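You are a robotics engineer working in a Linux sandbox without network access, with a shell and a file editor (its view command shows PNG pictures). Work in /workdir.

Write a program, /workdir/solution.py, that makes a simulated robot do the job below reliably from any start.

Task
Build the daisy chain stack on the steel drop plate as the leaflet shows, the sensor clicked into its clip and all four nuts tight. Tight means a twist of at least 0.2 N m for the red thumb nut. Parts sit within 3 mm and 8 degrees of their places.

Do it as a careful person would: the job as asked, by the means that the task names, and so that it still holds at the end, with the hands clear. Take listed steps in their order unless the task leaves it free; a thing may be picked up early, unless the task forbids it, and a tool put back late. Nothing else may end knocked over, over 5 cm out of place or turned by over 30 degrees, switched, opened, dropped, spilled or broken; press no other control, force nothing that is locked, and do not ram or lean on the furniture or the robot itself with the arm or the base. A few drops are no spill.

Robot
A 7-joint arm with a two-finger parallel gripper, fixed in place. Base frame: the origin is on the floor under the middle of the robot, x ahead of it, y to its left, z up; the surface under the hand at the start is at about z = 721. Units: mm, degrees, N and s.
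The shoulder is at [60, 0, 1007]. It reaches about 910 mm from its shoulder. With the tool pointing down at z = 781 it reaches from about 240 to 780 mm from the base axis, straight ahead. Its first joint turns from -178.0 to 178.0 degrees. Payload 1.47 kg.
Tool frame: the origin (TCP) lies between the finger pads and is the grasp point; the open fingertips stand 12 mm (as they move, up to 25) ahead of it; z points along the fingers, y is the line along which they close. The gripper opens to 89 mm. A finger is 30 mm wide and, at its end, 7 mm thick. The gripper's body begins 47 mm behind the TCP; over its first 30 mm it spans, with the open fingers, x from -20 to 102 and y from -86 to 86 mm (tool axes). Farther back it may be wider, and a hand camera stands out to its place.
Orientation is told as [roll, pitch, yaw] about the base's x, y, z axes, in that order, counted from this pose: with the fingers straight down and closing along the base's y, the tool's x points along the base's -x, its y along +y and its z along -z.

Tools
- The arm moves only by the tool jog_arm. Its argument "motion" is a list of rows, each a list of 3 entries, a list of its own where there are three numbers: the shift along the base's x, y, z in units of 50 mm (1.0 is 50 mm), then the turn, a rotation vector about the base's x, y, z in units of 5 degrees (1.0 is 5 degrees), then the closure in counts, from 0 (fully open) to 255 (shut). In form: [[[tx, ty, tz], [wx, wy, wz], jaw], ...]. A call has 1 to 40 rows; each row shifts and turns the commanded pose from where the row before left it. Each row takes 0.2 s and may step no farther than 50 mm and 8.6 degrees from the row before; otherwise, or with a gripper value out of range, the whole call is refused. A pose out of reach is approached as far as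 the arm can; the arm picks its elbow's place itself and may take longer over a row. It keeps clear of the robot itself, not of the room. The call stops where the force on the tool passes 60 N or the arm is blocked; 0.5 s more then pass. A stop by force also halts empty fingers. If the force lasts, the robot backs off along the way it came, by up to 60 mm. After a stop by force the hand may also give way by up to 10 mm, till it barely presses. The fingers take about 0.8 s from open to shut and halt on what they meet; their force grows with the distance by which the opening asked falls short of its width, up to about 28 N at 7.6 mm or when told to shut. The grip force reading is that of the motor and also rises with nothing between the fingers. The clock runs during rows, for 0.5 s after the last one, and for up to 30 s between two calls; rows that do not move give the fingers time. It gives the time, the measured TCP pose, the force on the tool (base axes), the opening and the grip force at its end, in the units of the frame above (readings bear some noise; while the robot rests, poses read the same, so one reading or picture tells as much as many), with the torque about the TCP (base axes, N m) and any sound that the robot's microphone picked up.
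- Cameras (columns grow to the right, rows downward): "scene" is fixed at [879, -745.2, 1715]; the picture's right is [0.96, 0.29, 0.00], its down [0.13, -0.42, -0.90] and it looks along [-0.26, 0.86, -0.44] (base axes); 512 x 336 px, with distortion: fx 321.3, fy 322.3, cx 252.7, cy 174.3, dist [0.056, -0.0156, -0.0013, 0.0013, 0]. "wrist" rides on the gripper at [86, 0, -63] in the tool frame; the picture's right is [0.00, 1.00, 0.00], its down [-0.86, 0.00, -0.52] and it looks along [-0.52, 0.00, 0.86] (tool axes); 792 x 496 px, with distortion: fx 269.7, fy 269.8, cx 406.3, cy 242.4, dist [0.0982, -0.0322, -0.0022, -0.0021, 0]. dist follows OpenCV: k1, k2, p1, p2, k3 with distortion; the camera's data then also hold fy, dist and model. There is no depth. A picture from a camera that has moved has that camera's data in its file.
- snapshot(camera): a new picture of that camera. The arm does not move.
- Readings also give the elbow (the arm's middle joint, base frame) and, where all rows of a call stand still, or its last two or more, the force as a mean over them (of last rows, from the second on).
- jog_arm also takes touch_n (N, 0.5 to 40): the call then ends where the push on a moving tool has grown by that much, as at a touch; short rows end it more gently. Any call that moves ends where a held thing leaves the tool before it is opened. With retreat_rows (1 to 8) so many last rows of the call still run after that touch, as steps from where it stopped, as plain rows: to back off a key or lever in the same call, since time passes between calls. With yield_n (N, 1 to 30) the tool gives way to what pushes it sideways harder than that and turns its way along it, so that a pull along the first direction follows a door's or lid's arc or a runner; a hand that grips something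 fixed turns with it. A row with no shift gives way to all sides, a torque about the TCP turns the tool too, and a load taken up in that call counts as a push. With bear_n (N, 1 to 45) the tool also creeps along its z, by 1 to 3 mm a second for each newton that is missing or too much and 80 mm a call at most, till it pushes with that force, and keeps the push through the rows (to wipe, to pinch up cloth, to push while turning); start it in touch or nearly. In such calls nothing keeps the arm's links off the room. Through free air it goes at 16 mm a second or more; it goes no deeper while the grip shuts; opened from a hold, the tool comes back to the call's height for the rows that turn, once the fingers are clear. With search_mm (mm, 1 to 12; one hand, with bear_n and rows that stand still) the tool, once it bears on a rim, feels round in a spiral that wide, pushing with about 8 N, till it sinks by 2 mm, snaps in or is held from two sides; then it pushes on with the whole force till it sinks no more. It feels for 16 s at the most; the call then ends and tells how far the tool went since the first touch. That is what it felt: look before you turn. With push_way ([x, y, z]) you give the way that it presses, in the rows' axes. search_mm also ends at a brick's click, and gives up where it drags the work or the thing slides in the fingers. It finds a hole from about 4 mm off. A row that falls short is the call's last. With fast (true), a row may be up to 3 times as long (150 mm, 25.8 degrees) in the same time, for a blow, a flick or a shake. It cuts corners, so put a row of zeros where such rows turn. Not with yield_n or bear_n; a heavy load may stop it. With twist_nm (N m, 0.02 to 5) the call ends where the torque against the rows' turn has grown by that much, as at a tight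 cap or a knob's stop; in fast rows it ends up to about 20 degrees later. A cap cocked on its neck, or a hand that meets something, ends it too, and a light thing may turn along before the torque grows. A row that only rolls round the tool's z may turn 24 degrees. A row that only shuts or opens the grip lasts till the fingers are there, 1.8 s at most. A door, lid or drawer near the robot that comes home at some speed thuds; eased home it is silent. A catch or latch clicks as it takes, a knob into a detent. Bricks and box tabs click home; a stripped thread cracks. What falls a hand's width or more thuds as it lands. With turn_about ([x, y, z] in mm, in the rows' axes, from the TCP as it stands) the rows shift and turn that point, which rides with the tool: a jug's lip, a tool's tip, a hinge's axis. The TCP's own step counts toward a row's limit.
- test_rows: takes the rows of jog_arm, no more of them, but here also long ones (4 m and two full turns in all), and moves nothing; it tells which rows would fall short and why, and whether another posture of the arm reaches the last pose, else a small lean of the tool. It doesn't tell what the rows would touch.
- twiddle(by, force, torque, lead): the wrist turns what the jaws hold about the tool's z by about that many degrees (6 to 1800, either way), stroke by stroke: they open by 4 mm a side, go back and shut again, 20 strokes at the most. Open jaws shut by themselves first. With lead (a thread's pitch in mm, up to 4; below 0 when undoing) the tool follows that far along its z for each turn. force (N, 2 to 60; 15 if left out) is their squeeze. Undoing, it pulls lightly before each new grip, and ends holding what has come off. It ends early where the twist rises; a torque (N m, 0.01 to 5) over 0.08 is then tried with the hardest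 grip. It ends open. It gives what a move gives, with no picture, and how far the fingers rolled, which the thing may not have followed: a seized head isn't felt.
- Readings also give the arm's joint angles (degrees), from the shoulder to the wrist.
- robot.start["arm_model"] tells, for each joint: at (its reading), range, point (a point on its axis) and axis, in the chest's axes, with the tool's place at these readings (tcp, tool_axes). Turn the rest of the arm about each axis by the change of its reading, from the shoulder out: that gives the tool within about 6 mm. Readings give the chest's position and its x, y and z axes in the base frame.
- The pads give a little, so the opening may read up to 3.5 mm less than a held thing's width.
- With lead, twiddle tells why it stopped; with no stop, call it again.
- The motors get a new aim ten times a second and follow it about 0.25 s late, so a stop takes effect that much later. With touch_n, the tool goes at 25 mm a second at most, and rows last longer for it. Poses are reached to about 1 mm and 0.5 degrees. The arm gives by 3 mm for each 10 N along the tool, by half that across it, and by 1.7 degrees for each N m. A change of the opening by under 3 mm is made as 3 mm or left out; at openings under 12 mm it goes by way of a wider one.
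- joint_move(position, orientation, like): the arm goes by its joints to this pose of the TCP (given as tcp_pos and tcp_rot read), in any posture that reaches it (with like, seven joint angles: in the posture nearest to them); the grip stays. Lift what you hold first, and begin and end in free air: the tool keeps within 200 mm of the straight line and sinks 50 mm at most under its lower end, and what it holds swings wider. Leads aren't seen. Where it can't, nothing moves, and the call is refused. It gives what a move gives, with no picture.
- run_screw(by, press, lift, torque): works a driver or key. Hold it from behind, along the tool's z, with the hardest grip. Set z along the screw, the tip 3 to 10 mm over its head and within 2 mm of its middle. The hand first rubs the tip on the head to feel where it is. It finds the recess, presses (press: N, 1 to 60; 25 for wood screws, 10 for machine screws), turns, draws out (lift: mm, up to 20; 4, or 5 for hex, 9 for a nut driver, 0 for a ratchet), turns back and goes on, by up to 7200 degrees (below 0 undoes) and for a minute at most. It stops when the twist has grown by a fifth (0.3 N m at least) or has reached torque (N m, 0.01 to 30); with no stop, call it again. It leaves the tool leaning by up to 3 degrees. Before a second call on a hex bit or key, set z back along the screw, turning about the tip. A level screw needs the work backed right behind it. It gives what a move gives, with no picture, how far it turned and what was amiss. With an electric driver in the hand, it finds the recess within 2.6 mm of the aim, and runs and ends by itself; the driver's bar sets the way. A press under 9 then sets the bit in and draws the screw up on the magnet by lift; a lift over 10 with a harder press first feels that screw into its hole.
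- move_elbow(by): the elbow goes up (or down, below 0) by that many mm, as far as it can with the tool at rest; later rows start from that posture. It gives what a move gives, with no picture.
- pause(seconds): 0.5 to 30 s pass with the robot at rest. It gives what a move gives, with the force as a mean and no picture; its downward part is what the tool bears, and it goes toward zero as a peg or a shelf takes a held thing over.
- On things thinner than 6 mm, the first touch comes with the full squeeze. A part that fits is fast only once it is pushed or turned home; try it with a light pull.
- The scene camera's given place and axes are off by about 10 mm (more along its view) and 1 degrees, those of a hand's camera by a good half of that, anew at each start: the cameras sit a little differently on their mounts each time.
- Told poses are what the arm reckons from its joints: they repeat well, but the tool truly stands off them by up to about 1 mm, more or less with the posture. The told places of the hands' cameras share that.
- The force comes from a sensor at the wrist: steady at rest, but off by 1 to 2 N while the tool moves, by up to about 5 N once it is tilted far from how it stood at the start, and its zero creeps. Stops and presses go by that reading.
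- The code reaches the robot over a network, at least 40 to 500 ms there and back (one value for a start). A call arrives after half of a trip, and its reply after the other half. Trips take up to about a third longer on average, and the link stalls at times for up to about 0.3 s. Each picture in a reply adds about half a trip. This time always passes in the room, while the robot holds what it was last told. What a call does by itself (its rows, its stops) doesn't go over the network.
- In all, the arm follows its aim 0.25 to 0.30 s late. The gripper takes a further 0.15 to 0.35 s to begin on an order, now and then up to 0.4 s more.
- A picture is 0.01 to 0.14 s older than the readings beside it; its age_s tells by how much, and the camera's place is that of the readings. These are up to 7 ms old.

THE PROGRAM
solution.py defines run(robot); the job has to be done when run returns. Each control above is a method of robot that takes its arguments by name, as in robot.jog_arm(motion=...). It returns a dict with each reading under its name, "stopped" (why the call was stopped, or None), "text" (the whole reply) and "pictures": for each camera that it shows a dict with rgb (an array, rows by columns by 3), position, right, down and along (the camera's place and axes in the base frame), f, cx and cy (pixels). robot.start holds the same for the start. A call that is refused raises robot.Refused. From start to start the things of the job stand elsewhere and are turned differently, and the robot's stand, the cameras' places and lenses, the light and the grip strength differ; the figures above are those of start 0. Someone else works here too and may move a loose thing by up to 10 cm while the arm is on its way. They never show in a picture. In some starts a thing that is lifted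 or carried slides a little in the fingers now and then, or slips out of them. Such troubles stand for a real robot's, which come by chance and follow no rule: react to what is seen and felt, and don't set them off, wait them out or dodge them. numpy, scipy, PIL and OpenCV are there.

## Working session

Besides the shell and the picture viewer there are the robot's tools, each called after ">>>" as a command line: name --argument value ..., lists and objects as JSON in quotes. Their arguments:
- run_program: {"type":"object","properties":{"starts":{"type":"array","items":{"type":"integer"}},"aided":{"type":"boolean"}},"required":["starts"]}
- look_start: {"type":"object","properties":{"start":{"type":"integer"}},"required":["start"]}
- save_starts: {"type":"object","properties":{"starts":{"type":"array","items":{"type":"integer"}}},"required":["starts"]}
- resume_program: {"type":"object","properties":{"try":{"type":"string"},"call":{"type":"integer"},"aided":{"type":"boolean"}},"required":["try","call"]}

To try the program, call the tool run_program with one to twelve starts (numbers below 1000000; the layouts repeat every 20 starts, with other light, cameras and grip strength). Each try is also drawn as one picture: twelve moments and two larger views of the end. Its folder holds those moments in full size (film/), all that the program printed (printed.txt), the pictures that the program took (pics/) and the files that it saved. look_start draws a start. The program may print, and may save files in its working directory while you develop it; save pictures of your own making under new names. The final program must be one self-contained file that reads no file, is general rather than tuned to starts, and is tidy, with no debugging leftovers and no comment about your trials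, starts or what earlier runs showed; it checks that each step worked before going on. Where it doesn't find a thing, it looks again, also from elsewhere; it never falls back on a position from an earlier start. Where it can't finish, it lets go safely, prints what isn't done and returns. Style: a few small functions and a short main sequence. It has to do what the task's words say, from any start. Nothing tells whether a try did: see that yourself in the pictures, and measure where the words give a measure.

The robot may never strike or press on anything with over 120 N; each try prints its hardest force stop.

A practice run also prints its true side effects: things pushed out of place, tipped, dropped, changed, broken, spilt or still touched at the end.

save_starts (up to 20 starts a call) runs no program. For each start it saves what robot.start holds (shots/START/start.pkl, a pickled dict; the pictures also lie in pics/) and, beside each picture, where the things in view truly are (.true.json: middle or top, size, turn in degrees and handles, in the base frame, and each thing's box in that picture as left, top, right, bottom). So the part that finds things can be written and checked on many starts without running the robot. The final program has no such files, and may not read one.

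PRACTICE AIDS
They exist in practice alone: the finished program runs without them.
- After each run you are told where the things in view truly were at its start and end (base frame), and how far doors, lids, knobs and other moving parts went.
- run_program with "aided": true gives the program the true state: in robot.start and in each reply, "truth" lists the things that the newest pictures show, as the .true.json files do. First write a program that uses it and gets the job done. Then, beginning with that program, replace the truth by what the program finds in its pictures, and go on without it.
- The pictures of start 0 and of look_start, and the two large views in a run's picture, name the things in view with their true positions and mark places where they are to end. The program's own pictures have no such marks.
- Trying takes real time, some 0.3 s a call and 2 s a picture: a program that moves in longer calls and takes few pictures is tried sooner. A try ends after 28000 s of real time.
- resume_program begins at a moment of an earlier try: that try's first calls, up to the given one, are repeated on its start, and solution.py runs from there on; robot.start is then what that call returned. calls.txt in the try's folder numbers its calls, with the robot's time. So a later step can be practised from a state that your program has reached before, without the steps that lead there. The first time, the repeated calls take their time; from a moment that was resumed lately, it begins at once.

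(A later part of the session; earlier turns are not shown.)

View /tmp/a.png

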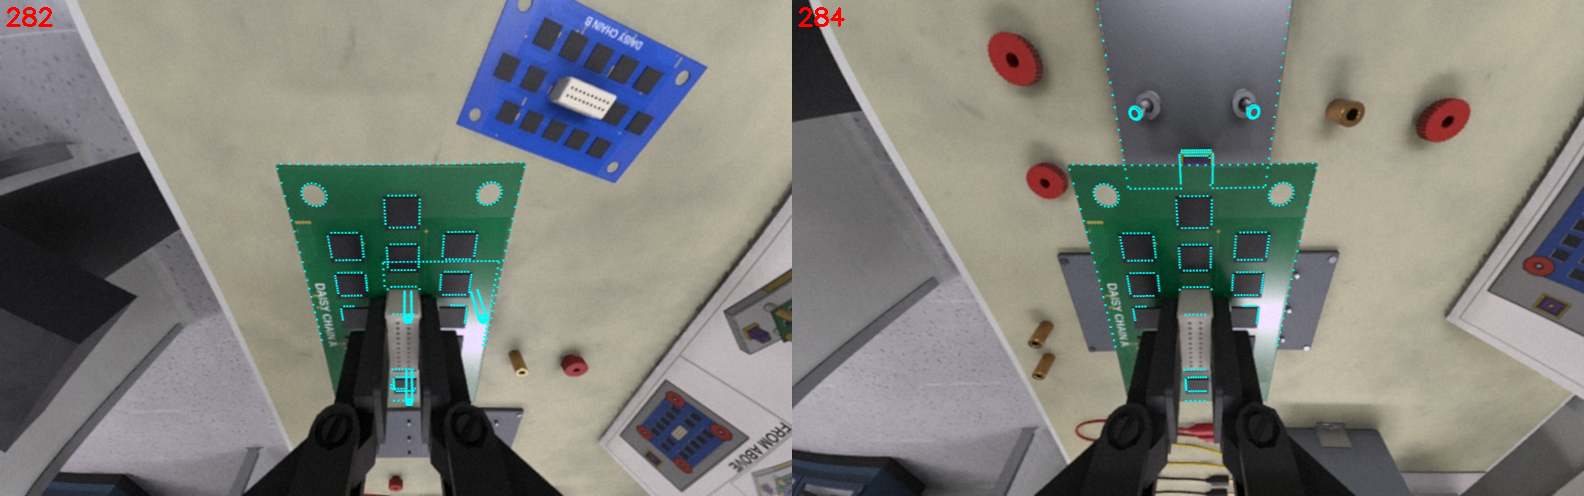

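```bash
cd /workdir && wc -l src/*.py && cat src/e_bench.py
```

```text
  261 src/a_shapes.py
  183 src/b_views.py
  237 src/c_find.py
  154 src/d_arm.py
  244 src/e_bench.py
  442 src/f_job.py
 1521 total
# ---------------------------------------------------------------- the bench and what is on it

WORK_HALF = 560  # half the side of the square that is searched
STOCK = {SENSOR: 1, SILVER: 4, GREEN: 1, BRASS: 4, BLUE: 1, NUT: 4}
LEVEL = [2, 2, 0, 0, 0, 2]  # spread of a fit that keeps a thing at its height


class Bench:
    """What is known of the work place, and the ways of looking at it."""

    def __init__(self, arm):
        self.arm, self.z = arm, NOMINAL_BENCH
        self.mount, self.gain = np.zeros(6), np.ones(3, np.float32)
        self.plate, self.parts = None, []
        self.duds = []  # parts that couldn't be gripped, each with the hand's axes
        self.deck = PLATE_TOP  # height of the stack's top face
        self.cells = self.heights = None
        self.sweep_offsets = cycle([(0, 0), (-60, 12), (50, -10)])

    @property
    def centre(self):
        return polar(480, 45, self.z)

    def under(self, point):
        return np.array([*point[:2], self.z])

    def snap(self):
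        arm = self.arm
        screens = [finger_points(arm.opening) * [1, side, 1] for side in (1, -1)]
        if arm.load:
            _, _, _, _, high, a, b = arm.load.kind.solids[0]
            screens.append(arm.load.at([*product((-a, a), (-b, b), (0, high))]))
        return View(arm.robot.snapshot(camera="wrist")["pictures"]["wrist"],
                    [arm.position + screen @ arm.axes.T for screen in screens], self.mount, self.gain)

    def view_from(self, eye, axes):
        self.arm.move(eye - axes @ CAMERA, axes)
        return self.snap()

    def sweep(self):
        """Views of the whole work area, from other places each time."""
        self.arm.open(89)
        self.arm.go_home()
        out, round_by = next(self.sweep_offsets)
        stops = [(400 + out, angle, 1030, 15) for angle in (90, 65, 40, 15, -10)]
        stops += [(640 - abs(out), angle, 1060, 30) for angle in (0, 22, 44, 66, 88)]
        return [self.view_from(polar(distance, angle + round_by, z), hand(angle + round_by, lean))
                for distance, angle, z, lean in stops]

    def orbit(self, spot):
        """Views of one spot from all sides."""
        turns = [hand(azimuth(spot) + side, lean)
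                 for side, lean in ((135, 0), (70, 30), (0, -10), (-70, 30), (-135, 0))]
        return [self.view_from(spot + axes @ [86, 0, -240], axes) for axes in turns]

    def get_to_know(self):
        """Calibrates the camera and finds the plate, the parts and the free room."""
        views = self.sweep() + self.orbit(self.centre)
        self.mount, self.z = calibrate(views)
        cells = grid(polar(540, 45, self.z), 200, 5)
        self.gain *= BENCH_TINT / [np.ma.median(from_above(views, cells, lambda v: v.rgb[..., c]))
                                   for c in range(3)]
        plates = (find_plates(views, PLATE, self.centre, WORK_HALF)
                  or find_plates(self.sweep(), PLATE, self.centre, WORK_HALF))
        if not plates:
            raise Mishap("the steel drop plate wasn't found")
        self.plate = plates[0]
        self.take_stock(views, BOARDS)
        large = [self.plate, *self.parts]
        fit(views, large, [3, 3, 3, 0, 0, 2], [3] * 12 + [2] * 8, self.mount)
        self.z = np.mean([thing.foot[2] for thing in large if abs(thing.foot[2] - self.plate.foot[2]) < 2])
        self.take_stock(views, (SENSOR, SILVER, BRASS, NUT))
        self.carve(views)

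    def touch_plate(self):
        """Sets all heights right by touching the plate with the fingertips."""
        arm, axes, tips = self.arm, hand(azimuth(self.plate.foot)), tip_reach(19)
        arm.open(19)
        for _ in range(3):
            self.travel(self.plate.at([STACK_X, 0, POST_TOP + tips + 8]), axes)
            touched = arm.feel(PLATE_TOP - POST_TOP, 5, 5) or arm.feel(-15, 3)
            error = arm.position[2] - tips - PLATE_TOP - self.z
            views = self.follow_plate(self.plate.foot, axes, (35, -35))
            if touched and abs(error) < 8:
                self.z = self.plate.foot[2] = self.z + error
                self.mount[:3] += error * UP @ views[0].axes
                return
        raise Mishap("the plate wasn't felt where it was seen")

    def search(self, views, kind, centre, half, count):
        """Loose things of a kind that lie any way up on the bench or on the stack."""
        if kind is SILVER:
            posts = [self.plate.at(filling(rod(x, y, 0, POST_TOP, 7))) for x, y in POSTS]
            views = [view.screened(view.screens + posts) for view in views]
        found = find(views, kind, centre, half, count, tumbled=True)
        if kind not in BOARDS and self.plate.distance(centre) < half:
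            high = find(views, kind, self.plate.at(UP * self.deck), 100, 12, tumbled=True)
            found += [thing for thing in high if self.plate.distance(self.under(thing.middle)) < 1]
        return self.loose(found)

    def take_stock(self, views, kinds):
        for kind in kinds:
            count = 110 if kind is SILVER else 3 * STOCK[kind] + 1
            found = self.loose(find(views, kind, self.centre, WORK_HALF, count))
            if sum(thing.score > SURE for thing in found) < STOCK[kind]:
                found = self.search(views, kind, self.centre, WORK_HALF, count)
            self.parts = [part for part in self.parts if part.kind is not kind]
            self.remember(found[:STOCK[kind] + 2])

    def best_guess(self, kind):
        """The part of that kind to try next: of the sure ones, that nearest to the plate."""
        def merit(part):
            return part.score == HANDLED, min(part.score, SURE), -self.plate.distance(part.foot)[0]

        return max((part for part in self.parts if part.kind is kind), key=merit, default=None)

    def loose(self, things):
        """Those of the things that aren't part of the stack or just features of a board."""
        boards = [part for part in self.parts if part.kind in BOARDS]
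        kept = []
        for thing in things:
            doubts = sum(thing.same_as(dud) for dud, _ in self.duds)
            if thing.kind is SILVER:
                doubts += 3 * any(board.distance(self.under(thing.middle)) < 4 for board in boards)
            if self.plate.distance(thing.middle) > 4:
                kept.append(replace(thing, score=thing.score * 0.85 ** doubts))
        return distinct(thing for thing in kept if thing.score > FAIR)

    def remember(self, things):
        for thing in things:
            self.parts = [part for part in self.parts if not part.same_as(thing)] + [thing]

    def add_to_stack(self, kind, seat):
        """Notes that a part now covers some of the plate."""
        x, y, z = seat
        covers = [(shape, u + x, v + y, low + z, high + z, a + 1, b + 1)
                  for shape, u, v, low, high, a, b in kind.solids if high > low]
        self.plate.kind = replace(PLATE, covers=(*self.plate.kind.covers, *covers))
        if kind in BOARDS:
            self.deck = z + kind.solids[0][4]

    def carve(self, views):
        """Maps how high things may stand: a point is free if some view sees bare bench past it."""
        self.cells = grid(self.centre, WORK_HALF, 4)
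        self.heights = np.full(self.cells.shape[:2], 200, np.float32)
        for height in (160, 125, 100, 80, 62, 46, 32, 20, 12, 6, 0):
            bare = from_above(views, self.cells + UP * height, lambda view: view.bare)
            self.heights[bare.sum(0).filled(0) > 0.9] = height
        for part in self.parts:
            if part.kind in BOARDS and part.score > SURE:
                self.mark(part, 15, 0)

    def crowding(self, points):
        """A cost for having the hand or its load at these points: high near known things."""
        tops = sample(self.heights, (points - self.cells[0, 0])[:, :2] / 4)
        cost = 0.02 * np.clip((self.z + tops - points[:, 2]) / 6, 0, 1).sum()
        cost += 0.03 * max(0.0, np.hypot(*(points - SHOULDER).T[:2]).max() - 720)
        for thing in [self.plate, *self.parts]:
            low = points[points[:, 2] < thing.foot[2] + thing.kind.height + 9]
            gap = thing.distance(low).min(initial=9)
            if gap == 0 and thing is self.plate:
                return np.inf
            cost += 0.3 * (9 - gap) ** 2 + 15 * max(0.0, 4 - gap)
        return cost if points[:, 2].min() > self.z - 3 else np.inf

    def hand_cost(self, point, axes, opening):
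        if not all(within_reach(np.r_[point[:2], z], axes) for z in (point[2], self.clear_height)):
            return np.inf
        cost = self.crowding(point + hand_points(round(opening)) @ axes.T)
        return cost + (self.crowding(forearm_points(point, axes)) if axes[2, 2] > -0.7 else 0)

    def mark(self, thing, margin, height):
        """Sets the map's height under a thing."""
        self.heights.flat[thing.distance(self.cells.reshape(-1, 3)) < margin] = height

    def free_spots(self, room):
        """Spots of bare bench in easy reach, with about that much room round them."""
        gaps = 4 * ndimage.distance_transform_edt(self.heights == 0)[::6, ::6].ravel()
        spots = np.array([self.under(cell) for cell in self.cells[::6, ::6].reshape(-1, 3)])
        for thing in [self.plate, *self.parts]:
            gaps = np.minimum(gaps, thing.distance(spots))
        awkward = np.array([max(0, abs(radius(spot) - 470) - 120) for spot in spots])
        way = np.linalg.norm(spots - self.arm.position, axis=1)
        return spots[np.argsort((room - gaps).clip(0) + 0.3 * awkward + 0.01 * way)[:24]]

    @property
    def clear_height(self):
        load = self.arm.load
        return self.z + (150 if load and load.kind in BOARDS else 115)

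    def choose(self, poses):
        """Of the poses (cost, point, axes, opening), the reachable one that has most room."""
        queue, misses = sorted((pose[0], False, i) for i, pose in enumerate(poses)), 0
        while queue and queue[0][0] < np.inf and misses < 30:
            cost, judged, i = heappop(queue)
            _, point, axes, opening = poses[i]
            if not judged:
                heappush(queue, (cost + self.hand_cost(point, axes, opening), True, i))
            elif self.arm.can_reach(point, axes, self.clear_height):
                return point, axes
            misses += judged
        raise Mishap("it is out of reach")

    def rise(self):
        if self.arm.aim[2] < self.clear_height - 3:
            self.arm.move(np.array([*self.arm.aim[:2], self.clear_height]), step=25)

    def travel(self, point, axes):
        """Goes to a pose over the top of everything."""
        self.rise()
        self.arm.move(np.array([*point[:2], max(point[2], self.clear_height)]), axes)
        if point[2] < self.clear_height:
            if self.arm.move(point, step=5, touch_n=8):
                raise Mishap("something is in the hand's way")
            self.arm.check_aim()

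    def look_at(self, spot, axes, sides):
        """Views from over a spot, with the hand that far to its sides."""
        views = []
        for side in sides:
            angle = azimuth(spot) + np.degrees(side / radius(spot))
            self.travel(polar(radius(spot), angle, max(spot[2], self.clear_height)), axes)
            views.append(self.snap())
        return views

    def refit_plate(self, views):
        poses = [replace(self.plate, axes=self.plate.axes @ turn("z", off)) for off in range(-4, 5)]
        return settle_plate(views, poses, 6, LEVEL)

    def follow_plate(self, spot, axes, sides):
        """Brings the plate's pose up to date; it is loose and may have been moved."""
        views = self.look_at(spot, axes, sides)
        plate, last = self.refit_plate(views), self.plate.foot
        for sides in ((130, 0, -130), (-200, -70, 70, 200)):
            if plate.score < GOOD:
                views = self.look_at(last, hand(azimuth(last), 20), sides)
                plate = distinct([self.refit_plate(views),
                                  *find_plates(views, self.plate.kind, last, 260)])[0]
        if plate.score < FAIR:
            raise Mishap("the plate is out of sight")
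        self.plate = replace(plate, foot=self.under(plate.foot))
        return views
```

```bash
cd /workdir && cat src/f_job.py
```

```text
# ---------------------------------------------------------------- taking parts

LEAST_LEAN, MOST_LEAN = -38, 68  # beyond these the hand meets the bench


def askew(load):
    """Is the part held so that no lean of the hand stands it up?"""
    return abs(load.axes[1, 2]) > 0.25


def upright_lean(load):
    """The lean of the hand at which the held part stands upright."""
    return 180 if askew(load) else heading([-load.axes[2, 2], load.axes[0, 2]])


def grip_width(part, axes):
    """How wide the part, or a board's connector, is between the pads."""
    shape, _, _, _, _, a, b = part.kind.solids[1 if part.kind in BOARDS else 0]
    x, y, z = abs(axes[:, 1] @ part.axes)
    return 2 * (a * np.hypot(x, y) if shape == "rod" else a * x + b * y) + part.kind.height * z


def grip_point(part, axes):
    """Where the TCP goes for the pads to hold the part with their corners off the bench."""
    _, _, _, low, high, half, _ = part.kind.solids[0]
    if part.upright or part.kind in BOARDS:
        along, height, depth, clear = part.kind.grip_at, part.kind.grip_at, 5.0, 3.0
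    else:
        along, depth, clear = (low + high) / 2, 1.0, 1.7
        height = min(half, 10.0) if part.axes[2, 2] > -0.7 else 5.0
    sine, _, cosine = abs(part.up @ axes)
    lack = max(0.0, clear + 13.5 * sine + depth * cosine - height)
    slide = min(7.0, lack / sine) if sine > 0.1 else 0.0
    depth -= (lack - slide * sine) / cosine
    slide *= np.sign(part.up @ axes[:, 0])
    return part.at(UP * along) + axes @ [slide, 0, depth - tip_reach(19)]


def grasp_axes(part):
    """The ways in which the hand may be turned to take the part."""
    frame, facings, leans = part.axes, range(0, 360, 90), range(-30, 41, 5)
    if abs(part.axes[:, 2] @ part.up) < 0.97:
        frame = turn("z", heading(part.axes[:, 2]))
        facings, leans = range(0, 360, 30), range(-35, 61, 5)
    elif part.kind.solids[0][0] == "rod":
        frame = turn("z", azimuth(part.foot))
        facings, leans = range(-165, 166, 15), range(-30, 41, 10)
    return [frame @ hand(facing, lean) for facing, lean in product(facings, leans)]


def plan_grasp(bench, part):
    """A way to take the part that hasn't failed: the TCP from its middle, and the hand's axes."""
    failed = [axes for dud, axes in bench.duds if dud.same_as(part)]
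    poses = []
    for axes in grasp_axes(part):
        facing = hand_angles(axes)[0]
        after, width = upright_lean(part.seen_from(part.foot, axes)), grip_width(part, axes)
        cost = 6 * abs(part.up @ axes[:, 0]) + 0.004 * abs(wrap(facing - azimuth(part.foot)))
        cost += 8 * (abs(after) > 3) + 20 * (not LEAST_LEAN < after < MOST_LEAN)
        cost += max(0, abs(after) - 150) + 10 * (0.25 < abs(axes[:, 1] @ part.axes[:, 2]) < 0.95)
        cost += 5 * (width > 30) + sum(6 * (abs(axes[:, 1] @ other[:, 1]) > 0.85)
                                       + 15 * (angle_of(axes, other) < 25) for other in failed)
        for aside in (0, -9, 9) if part.up @ axes[:, 2] < -0.999 else (0,):
            point = grip_point(part, axes) + aside * axes[:, 0]
            poses.append((cost + 1.5 * abs(aside), point, axes, width + GAP))
    point, axes = bench.choose(poses)
    return point - part.middle, axes


def look_closely(bench, guess):
    """Loose parts like the guess that show at or round its place, the best match first."""
    kind, spot = guess.kind, bench.under(guess.middle)
    axes = hand(azimuth(spot), np.interp(radius(spot), [180, 280, 560, 760], [-20, 0, 0, 35]))
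    views = bench.look_at(guess.middle - 100 * axes[:, 2], axes, (45, -45))
    found = bench.search(views, kind, spot, 170 if kind in BOARDS else 40, 4)
    if not found or found[0].score < SURE:
        found += bench.search(views, kind, spot, 200, 40 if kind is SILVER else 8)
    if not found and kind in BOARDS:
        fit(views, [guess], [3] * 6)
        return [guess] if rate(views, guess) > SURE else []
    return distinct(found)


def locate(bench, kind):
    """Finds a loose part of the kind from close by; searches the whole bench if need be."""
    bench.arm.open(89)
    for attempt in range(8):
        if not bench.best_guess(kind):
            bench.take_stock(bench.sweep(), [kind])
        if not (guess := bench.best_guess(kind)):
            break
        bench.parts.remove(guess)
        found = look_closely(bench, guess)
        bench.remember(found)
        for part in found:
            close = np.hypot(*(part.middle - guess.middle)[:2]) < 45
            if close and part.score >= min(SURE, found[0].score) - 0.02 * attempt:
                bench.parts.remove(part)
                return part
    raise Mishap(f"no loose {kind.name} was found")


def sight_load(arm, view):
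    """How far the held part shows off its known place, across the line of sight."""
    across = np.cross(arm.load.middle - CAMERA, [0, 1, 0])
    shifts = np.arange(-8, 8.1, 0.1)
    ways = np.outer(shifts, arm.axes @ across / np.linalg.norm(across))
    return shifts[edge_match([view.screened(view.screens[:2])], arm.held, ways).argmax()]


def grasp(bench, part, offset, axes):
    """Has a last look at the part and closes the fingers on it."""
    arm, width = bench.arm, grip_width(part, axes)
    arm.open(width + GAP)
    bench.travel(part.middle + offset + part.up * 28, axes)
    views = [bench.snap()]
    part.foot = best_pose(views, [part], 4, 1).foot
    fit(views, [part], LEVEL)
    if rate(views, part) < FAINT:
        raise Mishap(f"the {part.kind.name} has moved")
    if arm.move(point := part.middle + offset, step=3, touch_n=4):
        if arm.position[2] > point[2] + 4.5:
            raise Mishap("something is in the fingers' way")
        arm.move(arm.aim + UP)
    arm.shut()
    load = part.seen_from(arm.position, axes)
    if not (9 if askew(load) else width - 3) < arm.opening < width + 2:
        raise Mishap(f"the {part.kind.name} isn't gripped squarely")
    arm.load = replace(load, foot=load.foot - [0, load.middle[1], 0])


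def pick(bench, part):
    """Takes the part and lifts it."""
    offset, axes = plan_grasp(bench, part)
    try:
        grasp(bench, part, offset, axes)
    except Mishap:
        bench.duds.append((part, axes))
        bench.remember([replace(part, score=HANDLED)])
        raise
    bench.arm.load_sighting = sight_load(bench.arm, bench.snap())
    bench.rise()


def set_down(bench):
    """Puts the held part on a free spot, upright if the hand can lean that far."""
    arm, load, opening = bench.arm, bench.arm.load, bench.arm.opening + GAP
    lean, best_side = upright_lean(load), 0
    if askew(load):
        lean = hand_angles(arm.axes)[1]
    elif not LEAST_LEAN - 3 < lean < MOST_LEAN + 3:
        lean, best_side = np.clip(lean - 90 * np.sign(lean), LEAST_LEAN, MOST_LEAN), 90
    rim = np.vstack([outline(load.kind, eye)[0] for eye in (UP * 1e3, UP * -1e3)])
    lowest = (np.vstack([load.at(rim), finger_points(arm.opening)]) @ hand(0, lean)[2]).min()
    poses = []
    for rank, spot in enumerate(bench.free_spots(85 if load.kind in BOARDS else 45)):
        for side in range(-120, 121, 30):
            axes = hand(azimuth(spot) + side, lean)
            point = bench.under(spot - axes @ load.middle) - UP * lowest
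            part = load.carried_by(point, axes)
            cost = 0.1 * rank + 0.02 * abs(abs(side) - best_side) + 5 * bench.crowding(part.at(rim))
            if not part.upright:
                retake = hand(heading(part.axes[:, 2]), MOST_LEAN - 93)
                cost += min(100, bench.hand_cost(grip_point(part, retake), retake, opening))
            poses.append((cost, point, axes, opening))
    point, axes = bench.choose(poses)
    bench.mark(load.carried_by(point, axes), 3, 2)  # another spot is to be tried next time
    bench.travel(point + UP * 16, axes)
    arm.feel(-20, 3, 1.5)
    part = replace(arm.held, score=HANDLED)
    arm.open(opening)
    bench.rise()
    if abs(lean) > 20:
        arm.move(arm.aim, hand(azimuth(point)))
        arm.straighten()
    bench.remember([part])


def fetch(bench, kind):
    """Ends with a part of the kind held squarely; one taken otherwise is set down and retaken."""
    for _ in range(5):
        pick(bench, part := locate(bench, kind))
        load = bench.arm.load
        square = kind in BOARDS or abs(upright_lean(load)) < 3 and abs(load.foot[0]) < 4
        if square and part.axes[2, 2] > 0.999:
            return
        set_down(bench)
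    raise Mishap(f"the {kind.name} won't stand upright")


# ---------------------------------------------------------------- fitting parts

NUT_START = 59.2  # height of a nut's foot where the thread begins; its pitch is 1 mm
WRIST_RANGE = 160
TIGHT, TIGHT_ENOUGH = 0.3, 0.21
DABS = np.array([(0, 0), (-1, 0), (1, 0), (0, 1), (0, -1), (-1.9, 0), (1.9, 0),
                 *product((1.1, -1.1), repeat=2), (0, 0)])


def placing_axes(bench, kind, seat):
    """The hand's axes for putting the held part on its seat."""
    load, ahead = bench.arm.load, azimuth(bench.plate.at(seat))
    lean = upright_lean(load) if kind is not NUT else 0
    if kind.solids[0][0] == "rod":
        return hand(ahead + (140 if kind is NUT else 0), lean)
    facing = heading(bench.plate.axes[:, 0]) - heading(hand(0, lean) @ load.axes[:, 0])
    if kind is SENSOR:
        return hand(ahead + (facing - ahead + 45) % 90 - 45, lean)
    point = bench.plate.at(seat) - hand(facing, lean) @ load.foot
    return hand(facing + (0 if within_reach(point + UP * 70, hand(facing, lean)) else 180), lean)


def foot_height(bench):
    return bench.arm.held.foot[2] - bench.z


def line_up(bench, kind, seat, entry):
    """Brings the held part over its seat, with its foot just above the height `entry`."""
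    arm = bench.arm

    def pose(height):
        axes = placing_axes(bench, kind, seat)
        return bench.plate.at([*seat[:2], height]) - axes @ arm.load.foot, axes

    views = bench.follow_plate(*pose(entry), (130, -130) if kind in BOARDS else (0,))
    bench.travel(*pose(entry + 14))
    view = bench.snap()
    if abs(sight_load(arm, view) - arm.load_sighting) > 1.2:
        raise Mishap(f"the {kind.name} has slid in the fingers")
    if kind not in BOARDS:
        fit([*views, view], [bench.plate], LEVEL, (3, 2, 2))
        if edge_match([view], bench.plate)[0] < FAINT:
            raise Mishap("the plate has moved")
    for height in (7, 3.5):
        arm.move(*pose(entry + height))


def feel_way_in(bench, inside, stride):
    """Lowers the held part's foot below that height, dabbing about for the way if it catches."""
    arm = bench.arm
    above, level = arm.aim, hand(hand_angles(arm.axes)[0])[:, :2]
    for count, dab in enumerate(DABS):
        if count:
            if arm.feel(above[2] - arm.aim[2], 8, 3):
                return
            arm.move(above + stride * level @ dab)
        arm.feel(inside - 2.5 - foot_height(bench), 4)
        if foot_height(bench) < inside + 0.1 * count:
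            return
    raise Mishap(f"the {arm.load.kind.name} doesn't find its way in")


def put_on(bench, kind, seat):
    """Starts the held part on its way: into the clip's mouth or over the tips of the posts."""
    line_up(bench, kind, seat, CLIP_TOP if kind is SENSOR else POST_TOP)
    if kind is SENSOR:
        feel_way_in(bench, PLATE_TOP + 3.3, 0.9)
    else:
        feel_way_in(bench, NUT_START + 1.5 if kind is NUT else POST_TOP - 3.5, 1.4)


def lower_home(bench, height):
    """Slides the held part down its posts."""
    for step in (4, 2, 2):
        if foot_height(bench) > height + 1:
            bench.arm.feel(height - foot_height(bench), 7, step)
    if foot_height(bench) > height + 2.5:
        raise Mishap(f"the {bench.arm.load.kind.name} didn't go home")


def press_till_snap(arm):
    """Presses straight down, ever harder, till a snap is heard; tells whether one was."""
    lowest = arm.position[2] - 3.5
    way = -UP - 0.2 * turn("z", azimuth(arm.position))[:, 0]  # the arm bows outward under load
    for _ in range(16):
        if "snap" in arm.sounds or arm.force[2] > 46 or arm.position[2] < lowest:
            break
        arm.move(arm.aim + 2.5 * way + arm.force * [0.15, 0.15, 0], step=1, touch_n=20)
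    arm.move(arm.position + 0.5 * UP, step=3, touch_n=40)
    return "snap" in arm.sounds


def click_in(bench, height):
    """Snaps the held sensor into its clip; the fingertips push its top if the pads won't hold."""
    arm = bench.arm
    if press_till_snap(arm):
        return
    let_go(bench)
    arm.shut()
    top = bench.plate.at([CLIP_X, 0, height + SENSOR.height])
    bench.travel(top + UP * (tip_reach(0) + 8), arm.aim_axes)
    arm.feel(-10, 3)
    if not press_till_snap(arm):
        raise Mishap("the sensor didn't click in")


def start_thread(bench):
    """Turns the nut under a light push till a light pull shows that the thread has it."""
    arm, turned = bench.arm, 0.0
    for _ in range(2):
        turned += WRIST_RANGE - arm.joints[6]
        arm.roll(WRIST_RANGE - arm.joints[6], 12, bear_n=4)
        arm.forget_aim()
        arm.feel(1, 10)
        if arm.feel(3.5, 3, 0.5):
            return turned
        arm.feel(-6, 3)
        arm.roll(-WRIST_RANGE - arm.joints[6], 12)
    raise Mishap("the nut didn't take the thread")


def regrip_nut(arm, height):
    """Winds the open hand back and shuts it on the nut; tells the twist reading's zero."""
    arm.open(38)
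    arm.roll(-WRIST_RANGE - arm.joints[6], 23.5)
    arm.move(np.r_[arm.aim[:2], height])
    zero = arm.twist
    arm.shut()
    if not 21 < arm.opening < 27:
        raise Mishap("the nut isn't between the fingers")
    return zero


def run_stroke(arm, free):
    """Turns the nut, quickly for `free` degrees and then slowly; tells whether it has seated."""
    if free > 30 and arm.roll(min(free, WRIST_RANGE - arm.joints[6]), 23.5, twist_nm=0.15):
        return True
    room = WRIST_RANGE - arm.joints[6]
    return room > 30 and arm.roll(room, 8.1, twist_nm=0.12)


def tighten(arm, height):
    """Turns the seated nut on in small steps till it bears a tight twist at rest."""
    zero, borne = regrip_nut(arm, height), 0.0
    for count in range(45):
        arm.roll(4, 5)
        borne = max(borne, arm.twist - zero)
        if borne >= np.interp(count, [10, 30], [TIGHT, TIGHT_ENOUGH]):  # weak pads slip early
            return
    raise Mishap("the nut doesn't come tight")


def screw_down(bench, height):
    """Runs the held nut down its post and tightens it."""
    arm = bench.arm
    left = 360 * (min(foot_height(bench), NUT_START) - height)
    lowest = bench.z + height + arm.load.foot[2]
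    if left > 1200:
        left -= start_thread(bench)
    for _ in range(12):
        regrip_nut(arm, lowest + max(left, 0) / 360)
        before = arm.joints[6]
        seated = run_stroke(arm, left - 150)
        left -= arm.joints[6] - before
        if seated and left < 600:
            break
    tighten(arm, lowest)


# ---------------------------------------------------------------- the job

STEPS = [(SENSOR, (CLIP_X, 0, PLATE_TOP), click_in),
         *[(SILVER, (x, y, PLATE_TOP), lower_home) for x, y in POSTS],
         (GREEN, (STACK_X, 0, 26.0), lower_home),
         *[(BRASS, (x, y, 27.6), lower_home) for x, y in POSTS],
         (BLUE, (STACK_X, 0, 51.6), lower_home),
         *[(NUT, (x, y, 53.2), screw_down) for x, y in POSTS]]


def let_go(bench):
    bench.arm.open(max(bench.arm.opening, 14) + 12)
    bench.rise()


def on_seat(bench, kind, seat):
    """The part of that kind which the pictures show on the seat, or None."""
    bench.arm.open(89)
    place = bench.plate.at(seat)
    side = np.clip(wrap(hand_angles(bench.arm.axes)[0] - azimuth(place)), -140, 140)
    views = bench.follow_plate(place, hand(azimuth(place) + side), (35, -35))
    part = best_pose(views, [Thing(kind, bench.plate.axes, bench.plate.at(seat) + UP * lift)
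                             for lift in range(10 if kind is NUT else 2)], 1, 1)
    fit(views, [part], [1, 1, 1, 0, 0, 2], (2, 2))
    return part if rate(views, part) > (FAINT / 1.5 if kind is SILVER else GOOD) else None


def recover(bench, trouble):
    """Gets the hand empty and clear after a mishap. A part that sticks is left where it is."""
    arm = bench.arm
    if isinstance(trouble, Slip):
        lost = trouble.part
        bench.remember([Thing(lost.kind, np.eye(3), bench.under(lost.foot), HANDLED)])
    if not arm.load or arm.feel(max(2, bench.clear_height - arm.aim[2]), 9, 3):
        let_go(bench)
    arm.straighten()
    if arm.load:
        set_down(bench)


def do_step(bench, kind, seat, secure):
    """Puts one part on the stack, trying again after mishaps."""
    trouble = part = None
    bench.arm.sounds = ""
    for _ in range(8):
        try:
            if trouble:
                recover(bench, trouble)
                part = on_seat(bench, kind, seat)
            bench.arm.straighten()
            if part and secure is lower_home:
                return
            if part:
                grasp(bench, part, *plan_grasp(bench, part))
            else:
                fetch(bench, kind)
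                put_on(bench, kind, seat)
            secure(bench, seat[2])
            let_go(bench)
            if on_seat(bench, kind, seat):
                return
            raise Mishap(f"the {kind.name} doesn't show on its seat")
        except (Mishap, bench.arm.robot.Refused) as error:
            trouble = error
    raise trouble


def run(robot):
    bench, done = Bench(Arm(robot)), 0
    try:
        bench.get_to_know()
        bench.touch_plate()
        for kind, seat, secure in STEPS:
            do_step(bench, kind, seat, secure)
            bench.add_to_stack(kind, seat)
            done += 1
        bench.arm.go_home()
    except (Mishap, robot.Refused) as error:
        print(f"Stopped: {error}. Not fitted:", ", ".join(kind.name for kind, _, _ in STEPS[done:]))
        try:
            recover(bench, error)
        except (Mishap, robot.Refused):
            bench.arm.open(89)
```

```bash
cd /workdir && cat src/c_find.py src/d_arm.py
```

```text
# ---------------------------------------------------------------- matching models to pictures

FAINT, FAIR, GOOD, SURE = 0.18, 0.23, 0.28, 0.4  # scores of a match
HANDLED = 1.0  # the score of a part that the hand was just at


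def edge_offsets(view, thing, reach):
    """For each edge point: its place, pixels per mm, the real edge's offset and a weight."""
    points, pixels, normals, rates = view.edges_of(thing)
    if len(points) < 8:
        return None
    steps = np.arange(-reach - 1, reach + 1.1, 0.5)
    across = pixels[:, None] + steps[:, None] * normals[:, None]
    along = normals[:, None, ::-1] * [1, -1]
    profile = sum(sample(view.image, across + k * along) for k in (-1, 0, 1)) / 3
    slope, steps = np.linalg.norm(profile[:, 2:] - profile[:, :-2], axis=2), steps[2:-2]
    peak = slope[:, 1:-1] * (slope[:, 1:-1] >= np.maximum(slope[:, :-2], slope[:, 2:]))
    best, row = (np.sqrt(peak) * np.exp(-(steps / reach) ** 2)).argmax(1), np.arange(len(peak))
    a, b, c = (slope[row, best + k] for k in range(3))
    offset = steps[best] + 0.25 * np.clip((c - a) / (2 * b - a - c + 1e-6), -1, 1)
    weight = peak[row, best] ** 2 / (b ** 2 + 144) / (1 + (4 * offset / reach) ** 2)
    return points, np.einsum("ni,nij->nj", normals, rates), offset, weight


def fit(views, things, spread, reaches=(4, 3, 2, 2), mount=None):
    """Moves the things onto the edges in the views; refines the mount, too, if one is given.

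    spread tells how far they may plausibly shift along and turn about the base axes.
    """
    spreads = np.r_[np.tile(spread, len(things)), MOUNT_SPREAD * (mount is not None)] + 1e-4
    per_degree = np.array([1, 1, 1, *np.radians([1, 1, 1])])
    total = np.zeros(len(spreads))
    for reach in reaches:
        normal = np.diag(spreads ** -2.0)
        pull = -normal @ total
        for (i, thing), view in product(enumerate(things), views):
            if edges := edge_offsets(view, thing, reach):
                points, rate, offset, weight = edges
                own = np.c_[rate, np.cross(points - thing.middle, rate)]
                camera = -np.c_[rate @ view.axes, np.cross(points - view.eye, rate) @ view.axes]
                jacobian = np.c_[own * per_degree, camera * per_degree]
                slots = np.r_[6 * i:6 * i + 6, -6:0]
                normal[np.ix_(slots, slots)] += jacobian.T @ (jacobian * weight[:, None])
                pull[slots] += jacobian.T @ (weight * offset)
        step = np.linalg.solve(normal, pull)
        total += step
        for thing, move in zip(things, step.reshape(-1, 6)):
            middle = thing.middle + move[:3]
            thing.axes = spin(move[3:]) @ thing.axes
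            thing.foot = thing.foot + middle - thing.middle
        if mount is not None:
            mount += step[-6:]
            for view in views:
                view.correct(mount)


def edge_match(views, thing, shifts=np.zeros((1, 3))):
    """How well the thing's outline lies on real edges (0 to 1), for each shift of it."""
    total, count = np.zeros(len(shifts)), 20
    for view in views:
        _, pixels, normals, rates = view.edges_of(thing)
        if len(pixels):
            doubled = np.c_[normals[:, 0] ** 2 - normals[:, 1] ** 2, 2 * normals.prod(1)]
            grain = sample(view.grain, pixels + (rates @ shifts.T).transpose(2, 0, 1))
            total += grain.reshape(len(shifts), -1) @ doubled.ravel() / 1000
            count += len(pixels)
    return total / count


def colour_match(views, points, hue):
    """The share of the points that show the hue."""
    share = from_above(views, points, lambda view: view.coloured(hue))
    return share.mean() if share.count() else 0.0


def brightness(views, points):
    """How much red light the points show."""
    return from_above(views, points, lambda view: view.image[..., 0]).mean()


def rate(views, thing):
    """Scores the thing by its outline and its colour."""
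    colour = colour_match(views, thing.at(filling(thing.kind.solids[0])), thing.kind.hue)
    thing.score = edge_match(views, thing)[0] * min(1.0, colour / (0.4 if thing.kind.hue else 0.7))
    return thing.score


def best_pose(views, poses, half, step, plane=np.eye(3)):
    """The best match among the poses, each shifted about along the plane's first two axes."""
    shifts = grid(np.zeros(3), half, step).reshape(-1, 3) @ plane.T
    scores = np.array([edge_match(views, pose, shifts) for pose in poses])
    pose, shift = np.unravel_index(scores.argmax(), scores.shape)
    return replace(poses[pose], foot=poses[pose].foot + shifts[shift], score=scores.max())


def resting_poses(kind, spot, tumbled):
    """The ways a thing may rest at a spot of the bench."""
    if kind is CLIP or kind in BOARDS:
        yaws = range(0, 90, 10) if kind is CLIP else range(0, 180, 3)
        return [Thing(kind, turn("z", yaw), spot) for yaw in yaws]
    turns = [(0, yaw) for yaw in (range(0, 90, 15) if kind is SENSOR else [0])]
    if tumbled or kind is SENSOR:
        turns += product([90], range(0, 360 if kind in (SENSOR, NUT) else 180, 15))
    if tumbled and kind is NUT:
        turns += [(180, 0), *product([42], range(0, 360, 15))]
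    poses, centre = [], np.mean(kind.solids[0][3:5])
    for (tilt, yaw), level in product(turns, (0, 6, PLATE_TOP) if tumbled else (0, 6)):
        axes = turn("yz", [tilt, yaw])
        lowest = min(axes[2] @ [half, 0, z - centre]
                     for *_, low, high, half, _ in kind.solids for z in (low, high))
        poses.append(Thing(kind, axes, spot + UP * (level - lowest) - axes[:, 2] * centre))
    return poses


def likely_spots(views, kind, centre, half, count):
    """Spots of the bench over which something of the kind's colour and size shows."""
    step = 2.0
    _, _, _, low, high, size, _ = kind.solids[0]
    points = grid(centre, half, step)
    layer = (lambda view: view.coloured(kind.hue)) if kind.hue else (lambda view: view.glints)
    seen = from_above(views, points + UP * (low + high) / 2, layer)
    share = np.float32(seen.sum(0).filled(0) / (seen.count(0) + 0.5))
    near, wide = (cv2.GaussianBlur(share, (0, 0), k * size / step) for k in (0.75, 1.5))
    blob = near if kind in BOARDS else wide if kind is CLIP else near - wide
    peaks = (blob == ndimage.maximum_filter(blob, 7)) & (blob > 0.005)
    return points[peaks][np.argsort(-blob[peaks])[:count]]


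def turn_right_way(views, thing):
    """Settles which end of a sensor has the stud and which side of a board the label."""
    if thing.kind is SENSOR and thing.axes[2, 2] < 0.7:
        other = replace(thing, axes=thing.axes @ turn("x", 180), foot=thing.at(UP * 20))
        stud = filling(SENSOR.solids[1])
        return max(thing, other, key=lambda pose: colour_match(views, pose.at(stud), GOLD))
    if thing.kind in BOARDS:
        other = replace(thing, axes=thing.axes @ turn("z", 180))
        label = np.array([*product(range(-18, 19), (-34.5, -33.5, -32.5), [1.6])])
        return max(thing, other, key=lambda pose: brightness(views, pose.at(label)))
    return thing


def propped_pose(views, board):
    """The pose of a board that lies on something: it spans its patch of colour in each view."""
    ways = np.array([turn("z", angle)[:2, 0] for angle in range(0, 360, 10)]).T
    corners, spans = np.array([*product((-66, 66), (-38.5, 38.5), [1])]), []
    for view in views:
        patches, _ = ndimage.label(view.coloured(board.kind.hue))
        hit = sample(np.float32(patches), view.project(grid(board.foot, 60, 4)).round())
        patch = np.bincount(np.int32(hit.ravel()), minlength=2)[1:].argmax() + 1
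        pixels = np.argwhere(patches == min(patch, patches.max()))[:, ::-1]
        tips = pixels[(pixels @ ways).argmax(0)]
        spans.append(np.where(view.shows(tips), (tips * ways.T).sum(1), np.nan))

    def pose(move):
        return replace(board, axes=spin(move[3:]) @ board.axes, foot=board.foot + move[:3])

    def misses(move):
        reached = [(view.project(pose(move).at(corners)) @ ways).max(0) for view in views]
        return np.nan_to_num(np.subtract(reached, spans)).ravel() / 3

    def refined(move):
        rough = pose(move)
        poses = [replace(rough, foot=rough.at(UP * lift)) for lift in range(-6, 7, 2)]
        fit(views, [best := best_pose(views, poses, 6, 1, rough.axes)], [3] * 6, (6, 4, 4, 3, 2, 2))
        return replace(best, score=rate(views, best) * min(0.9, 2.5 * best.axes[2, 2]))

    tries = [least_squares(misses, [0, 0, 30, *turns], loss="cauchy", max_nfev=60)
             for turns in product((-15, 15), (-15, 15), (-60, 0, 60))]
    poses = [refined(result.x) for result in sorted(tries, key=lambda result: result.cost)[:6]]
    return turn_right_way(views, max(poses, key=lambda thing: thing.score))


def has_lead(view, thing):
    """Does the thing's colour run on far beyond it, as it does along a plug's lead?"""
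    seen = sample(view.coloured(thing.kind.hue), view.project(grid(thing.middle, 32, 1)))
    patches, _ = ndimage.label(seen, np.ones((3, 3)))
    return patches[29:36, 29:36].max() in np.r_[patches[[0, -1]], patches.T[[0, -1]]]


def least_score(views, thing):
    """What a match must score: plugs and the leaflet's pictures look much like fallen parts."""
    if thing.upright or thing.kind is SENSOR:
        return GOOD
    if thing.kind in BOARDS:
        return 0.45
    if thing.kind is SILVER:
        like_a_plug = brightness(views, thing.at(filling(SILVER.solids[0]))) < 83
    else:
        like_a_plug = any(has_lead(view, thing) for view in views[:2])
    return 0.54 if like_a_plug else GOOD


def distinct(things):
    """The best match of each place, the best one first."""
    things = sorted(things, key=lambda thing: -thing.score)
    return [thing for i, thing in enumerate(things) if not any(map(thing.same_as, things[:i]))]


def find(views, kind, centre, half, count, tumbled=False):
    """Things of a kind on the bench around `centre`, the best match first."""
    found = []
    for spot in likely_spots(views, kind, centre, half, count):
        near = [view for view in views if view.shows(view.project(grid(spot, 12, 6))).mean() > 0.5]
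        near = sorted(near, key=lambda view: np.linalg.norm(view.eye - spot))[:4]
        if len(near) < 2:
            continue
        slack = (15, 1.5) if kind in BOARDS else (9, 1)
        thing = best_pose(near[:3], resting_poses(kind, spot, tumbled), *slack)
        thing = turn_right_way(near, thing)
        rise = 3 * (kind is CLIP or kind in BOARDS)
        fit(near, [thing], [3, 3, rise, 0, 0, 5], (3, 2, 2))
        if rate(near, thing) < 0.55 and kind in BOARDS and tumbled:
            thing = max(thing, propped_pose(near, thing), key=lambda pose: pose.score)
        if thing.score > least_score(near, thing):
            found.append(thing)
    return distinct(found)


def settle_plate(views, poses, slack, spread):
    """The plate, fitted and scored, starting from the best of these poses."""
    plate = best_pose(views[-5:], poses, slack, 1)
    fit(views, [plate], spread)
    return replace(plate, score=edge_match(views, plate)[0])


def find_plates(views, kind, centre, half):
    """Where the plate may be, going by its clip or by the sensor in that."""
    plates = []
    for marker, level, count in ((CLIP, 0, 25), (SENSOR, PLATE_TOP, 3)):
        for found in find(views, marker, centre + UP * level, half, count)[:4]:
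            turns = [turn("z", heading(found.axes[:, 1]) + side + off)
                     for side in range(0, 360, 90) for off in range(-6, 7)]
            poses = [Thing(kind, axes, found.foot - axes @ [CLIP_X, 0, level]) for axes in turns]
            plates.append(settle_plate(views, poses, 2, [3, 3, 3, 0, 0, 2]))
    return distinct(plate for plate in plates if plate.score > GOOD)


# ---------------------------------------------------------------- the arm

EASY_REACH, HAND_LENGTH = 530, 247


class Mishap(Exception):
    """An attempt went wrong; the step may be tried again."""


class Slip(Mishap):
    def __init__(self, part):
        super().__init__(f"the {part.kind.name} slipped out of the fingers")
        self.part = part


class Arm:
    """The robot, with the pose that it was last told (its aim) and the part that it holds."""

    def __init__(self, robot):
        self.robot, self.jaw, self.sounds = robot, 0, ""
        self.load = None  # the held part, in the tool frame
        self.load_sighting = 0.0  # where it showed in the picture when it was taken
        self.note(robot.start)
        self.forget_aim()

    def note(self, reply):
        self.reply = reply
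        self.position = np.array(reply["tcp_pos"], float)
        self.axes = turn("xyz", reply["tcp_rot"]) @ np.diag([-1.0, 1.0, -1.0])
        self.force, self.opening = np.array(reply["force"], float), reply["grip_width"]
        self.joints, self.twist = reply["joint angles"], reply["torque"][2]
        self.sounds += str(reply.get("heard", ""))

    def forget_aim(self):
        self.aim, self.aim_axes, self.readings = self.position, self.axes, 0

    @property
    def held(self):
        return self.load.carried_by(self.position, self.axes)

    def jog(self, rows, **options):
        """Runs the rows; tells whether they ended early."""
        for first in range(0, len(rows), 40):
            self.note(self.robot.jog_arm(motion=rows[first:first + 40], **options))
            if self.load and (self.opening < 6 or "left the tool" in str(self.reply["stopped"])):
                part, self.load = self.held, None
                self.forget_aim()
                raise Slip(part)
            if self.reply["stopped"]:
                return True
        return False

    def line(self, start, start_axes, end, axes, step):
        """Rows of a straight move, turning the way that keeps the wrist within its range."""
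        first, last = np.array(hand_angles(start_axes)), np.array(hand_angles(axes))
        first[0] = nearest_turn(first[0], azimuth(start) - self.joints[6])
        last[0] = nearest_turn(last[0], azimuth(end) if angle_of(start_axes, axes) > 3 else first[0])
        count = 1 + int(max(np.linalg.norm(end - start) / step,
                            np.linalg.norm(last - first) / max(7.5, step / 6)))
        path = [start_axes, *(hand(*angles) for angles in np.linspace(first, last, count + 1)[1:])]
        turns = [Rotation.from_matrix(b @ a.T).as_rotvec(degrees=True) for a, b in pairwise(path)]
        return [[((end - start) / count / 50).tolist(), (w / 5).tolist(), self.jaw] for w in turns]

    def rows(self, point, axes, step):
        """Rows that lead to a pose; large turns are made where the arm isn't stretched."""
        stops = [(self.aim, self.aim_axes), (point, axes)]
        if angle_of(self.aim_axes, axes) > 30:
            stops[1:1] = [(polar(EASY_REACH, azimuth(place), place[2]), its_axes)
                          for place, its_axes in stops if radius(place) > EASY_REACH + 20]
        return [row for a, b in pairwise(stops) for row in self.line(*a, *b, step)]

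    def move(self, point, axes=None, step=40, **guard):
        """Goes to a pose, `step` mm a row; tells whether the guard felt a touch."""
        start, axes = self.aim, self.aim_axes if axes is None else axes
        stopped = self.jog(self.rows(point, axes, step), **guard)
        self.aim, self.aim_axes = point, axes
        if "row's line" in self.reply["text"]:
            way = (point - start) / np.linalg.norm(point - start)
            self.aim = start + way * ((self.position - start) @ way)
        elif stopped or "out of reach" in self.reply["text"]:
            self.forget_aim()
            raise Mishap("the arm didn't get where it was sent")
        elif not guard:
            self.check_aim()
        return stopped

    def check_aim(self):
        """In free air the readings scatter round the aim, so their running mean recovers it."""
        error = self.position - self.aim
        self.readings = 1 if abs(error).max() > 1.3 else min(self.readings + 1, 10)
        self.aim = self.aim + error / self.readings
        if abs(self.axes - self.aim_axes).max() > np.radians(0.8) or self.readings == 1:
            self.aim_axes = self.axes

    def feel(self, distance, force, step=1):
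        """Goes up, or down below 0, till it meets that force; tells whether it did."""
        return self.move(self.aim + UP * distance, step=step, touch_n=force)

    def open(self, width):
        self.load, self.jaw = None, int(np.clip(255 * (1 - width / 88.7), 0, 255))
        self.jog([[[0, 0, 0], [0, 0, 0], self.jaw]])

    def shut(self):
        self.open(0)

    def roll(self, angle, step, **options):
        """Turns the hand clockwise as seen from above; tells whether it ended early."""
        count = int(abs(angle) / step) + 1
        stopped = self.jog([[[0, 0, 0], [0, 0, -angle / count / 5], self.jaw]] * count, **options)
        self.aim_axes = hand(hand_angles(self.axes)[0])
        return stopped

    def can_reach(self, point, axes, height):
        """Can the arm get there by way of that height?"""
        above = np.array([*point[:2], height])
        rows = self.rows(above, axes, 100)
        rows.append([((point - above) / 50).tolist(), [0, 0, 0], self.jaw])
        return "fall short" not in self.robot.test_rows(motion=rows)["text"]

    def straighten(self):
        """Gets the wrist the usual way round and the elbow up, if they have strayed."""
        sideways = turn("z", azimuth(self.position))[:, 1]
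        if self.joints[5] < 0 or abs(self.joints[4]) > 70 or abs(self.joints[6]) > 172:
            self.go_home()
        elif abs((self.reply["elbow"] - SHOULDER) @ sideways) > 50:
            self.note(self.robot.move_elbow(by=200))

    def go_home(self):
        """Goes to a plain posture high over the bench."""
        if self.aim[2] < 930:
            self.move(polar(450, azimuth(self.aim), 1000))
        angle = float(np.clip(azimuth(self.position), -30, 100))
        self.note(self.robot.joint_move(position=polar(450, angle, 1000).tolist(),
                                        orientation=[0, 0, wrap(angle - 180)],
                                        like=[angle, -5, 0, 115, 0, 70, 0]))
        self.forget_aim()


def forearm_points(point, axes):
    """Points on the forearm's underside, which comes low when the hand leans far."""
    wrist = point - HAND_LENGTH * axes[:, 2]
    return grid(polar(radius(wrist) - 70, azimuth(wrist), wrist[2] - 100), 110, 10).reshape(-1, 3)


def within_reach(point, axes):
    """Is the pose one that the arm takes easily, with its wrist well off the bench?"""
    wrist = point - HAND_LENGTH * axes[:, 2]
    x, y, z = (wrist - SHOULDER) @ axes
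    facing, lean, _ = hand_angles(axes)
    side = abs(wrap(facing - azimuth(point)))
    return (np.hypot(z, np.hypot(x, y) - 76) < 630 and radius(wrist) > 190
            and (side < 166 if lean < 42 else 70 < side < 135))
```

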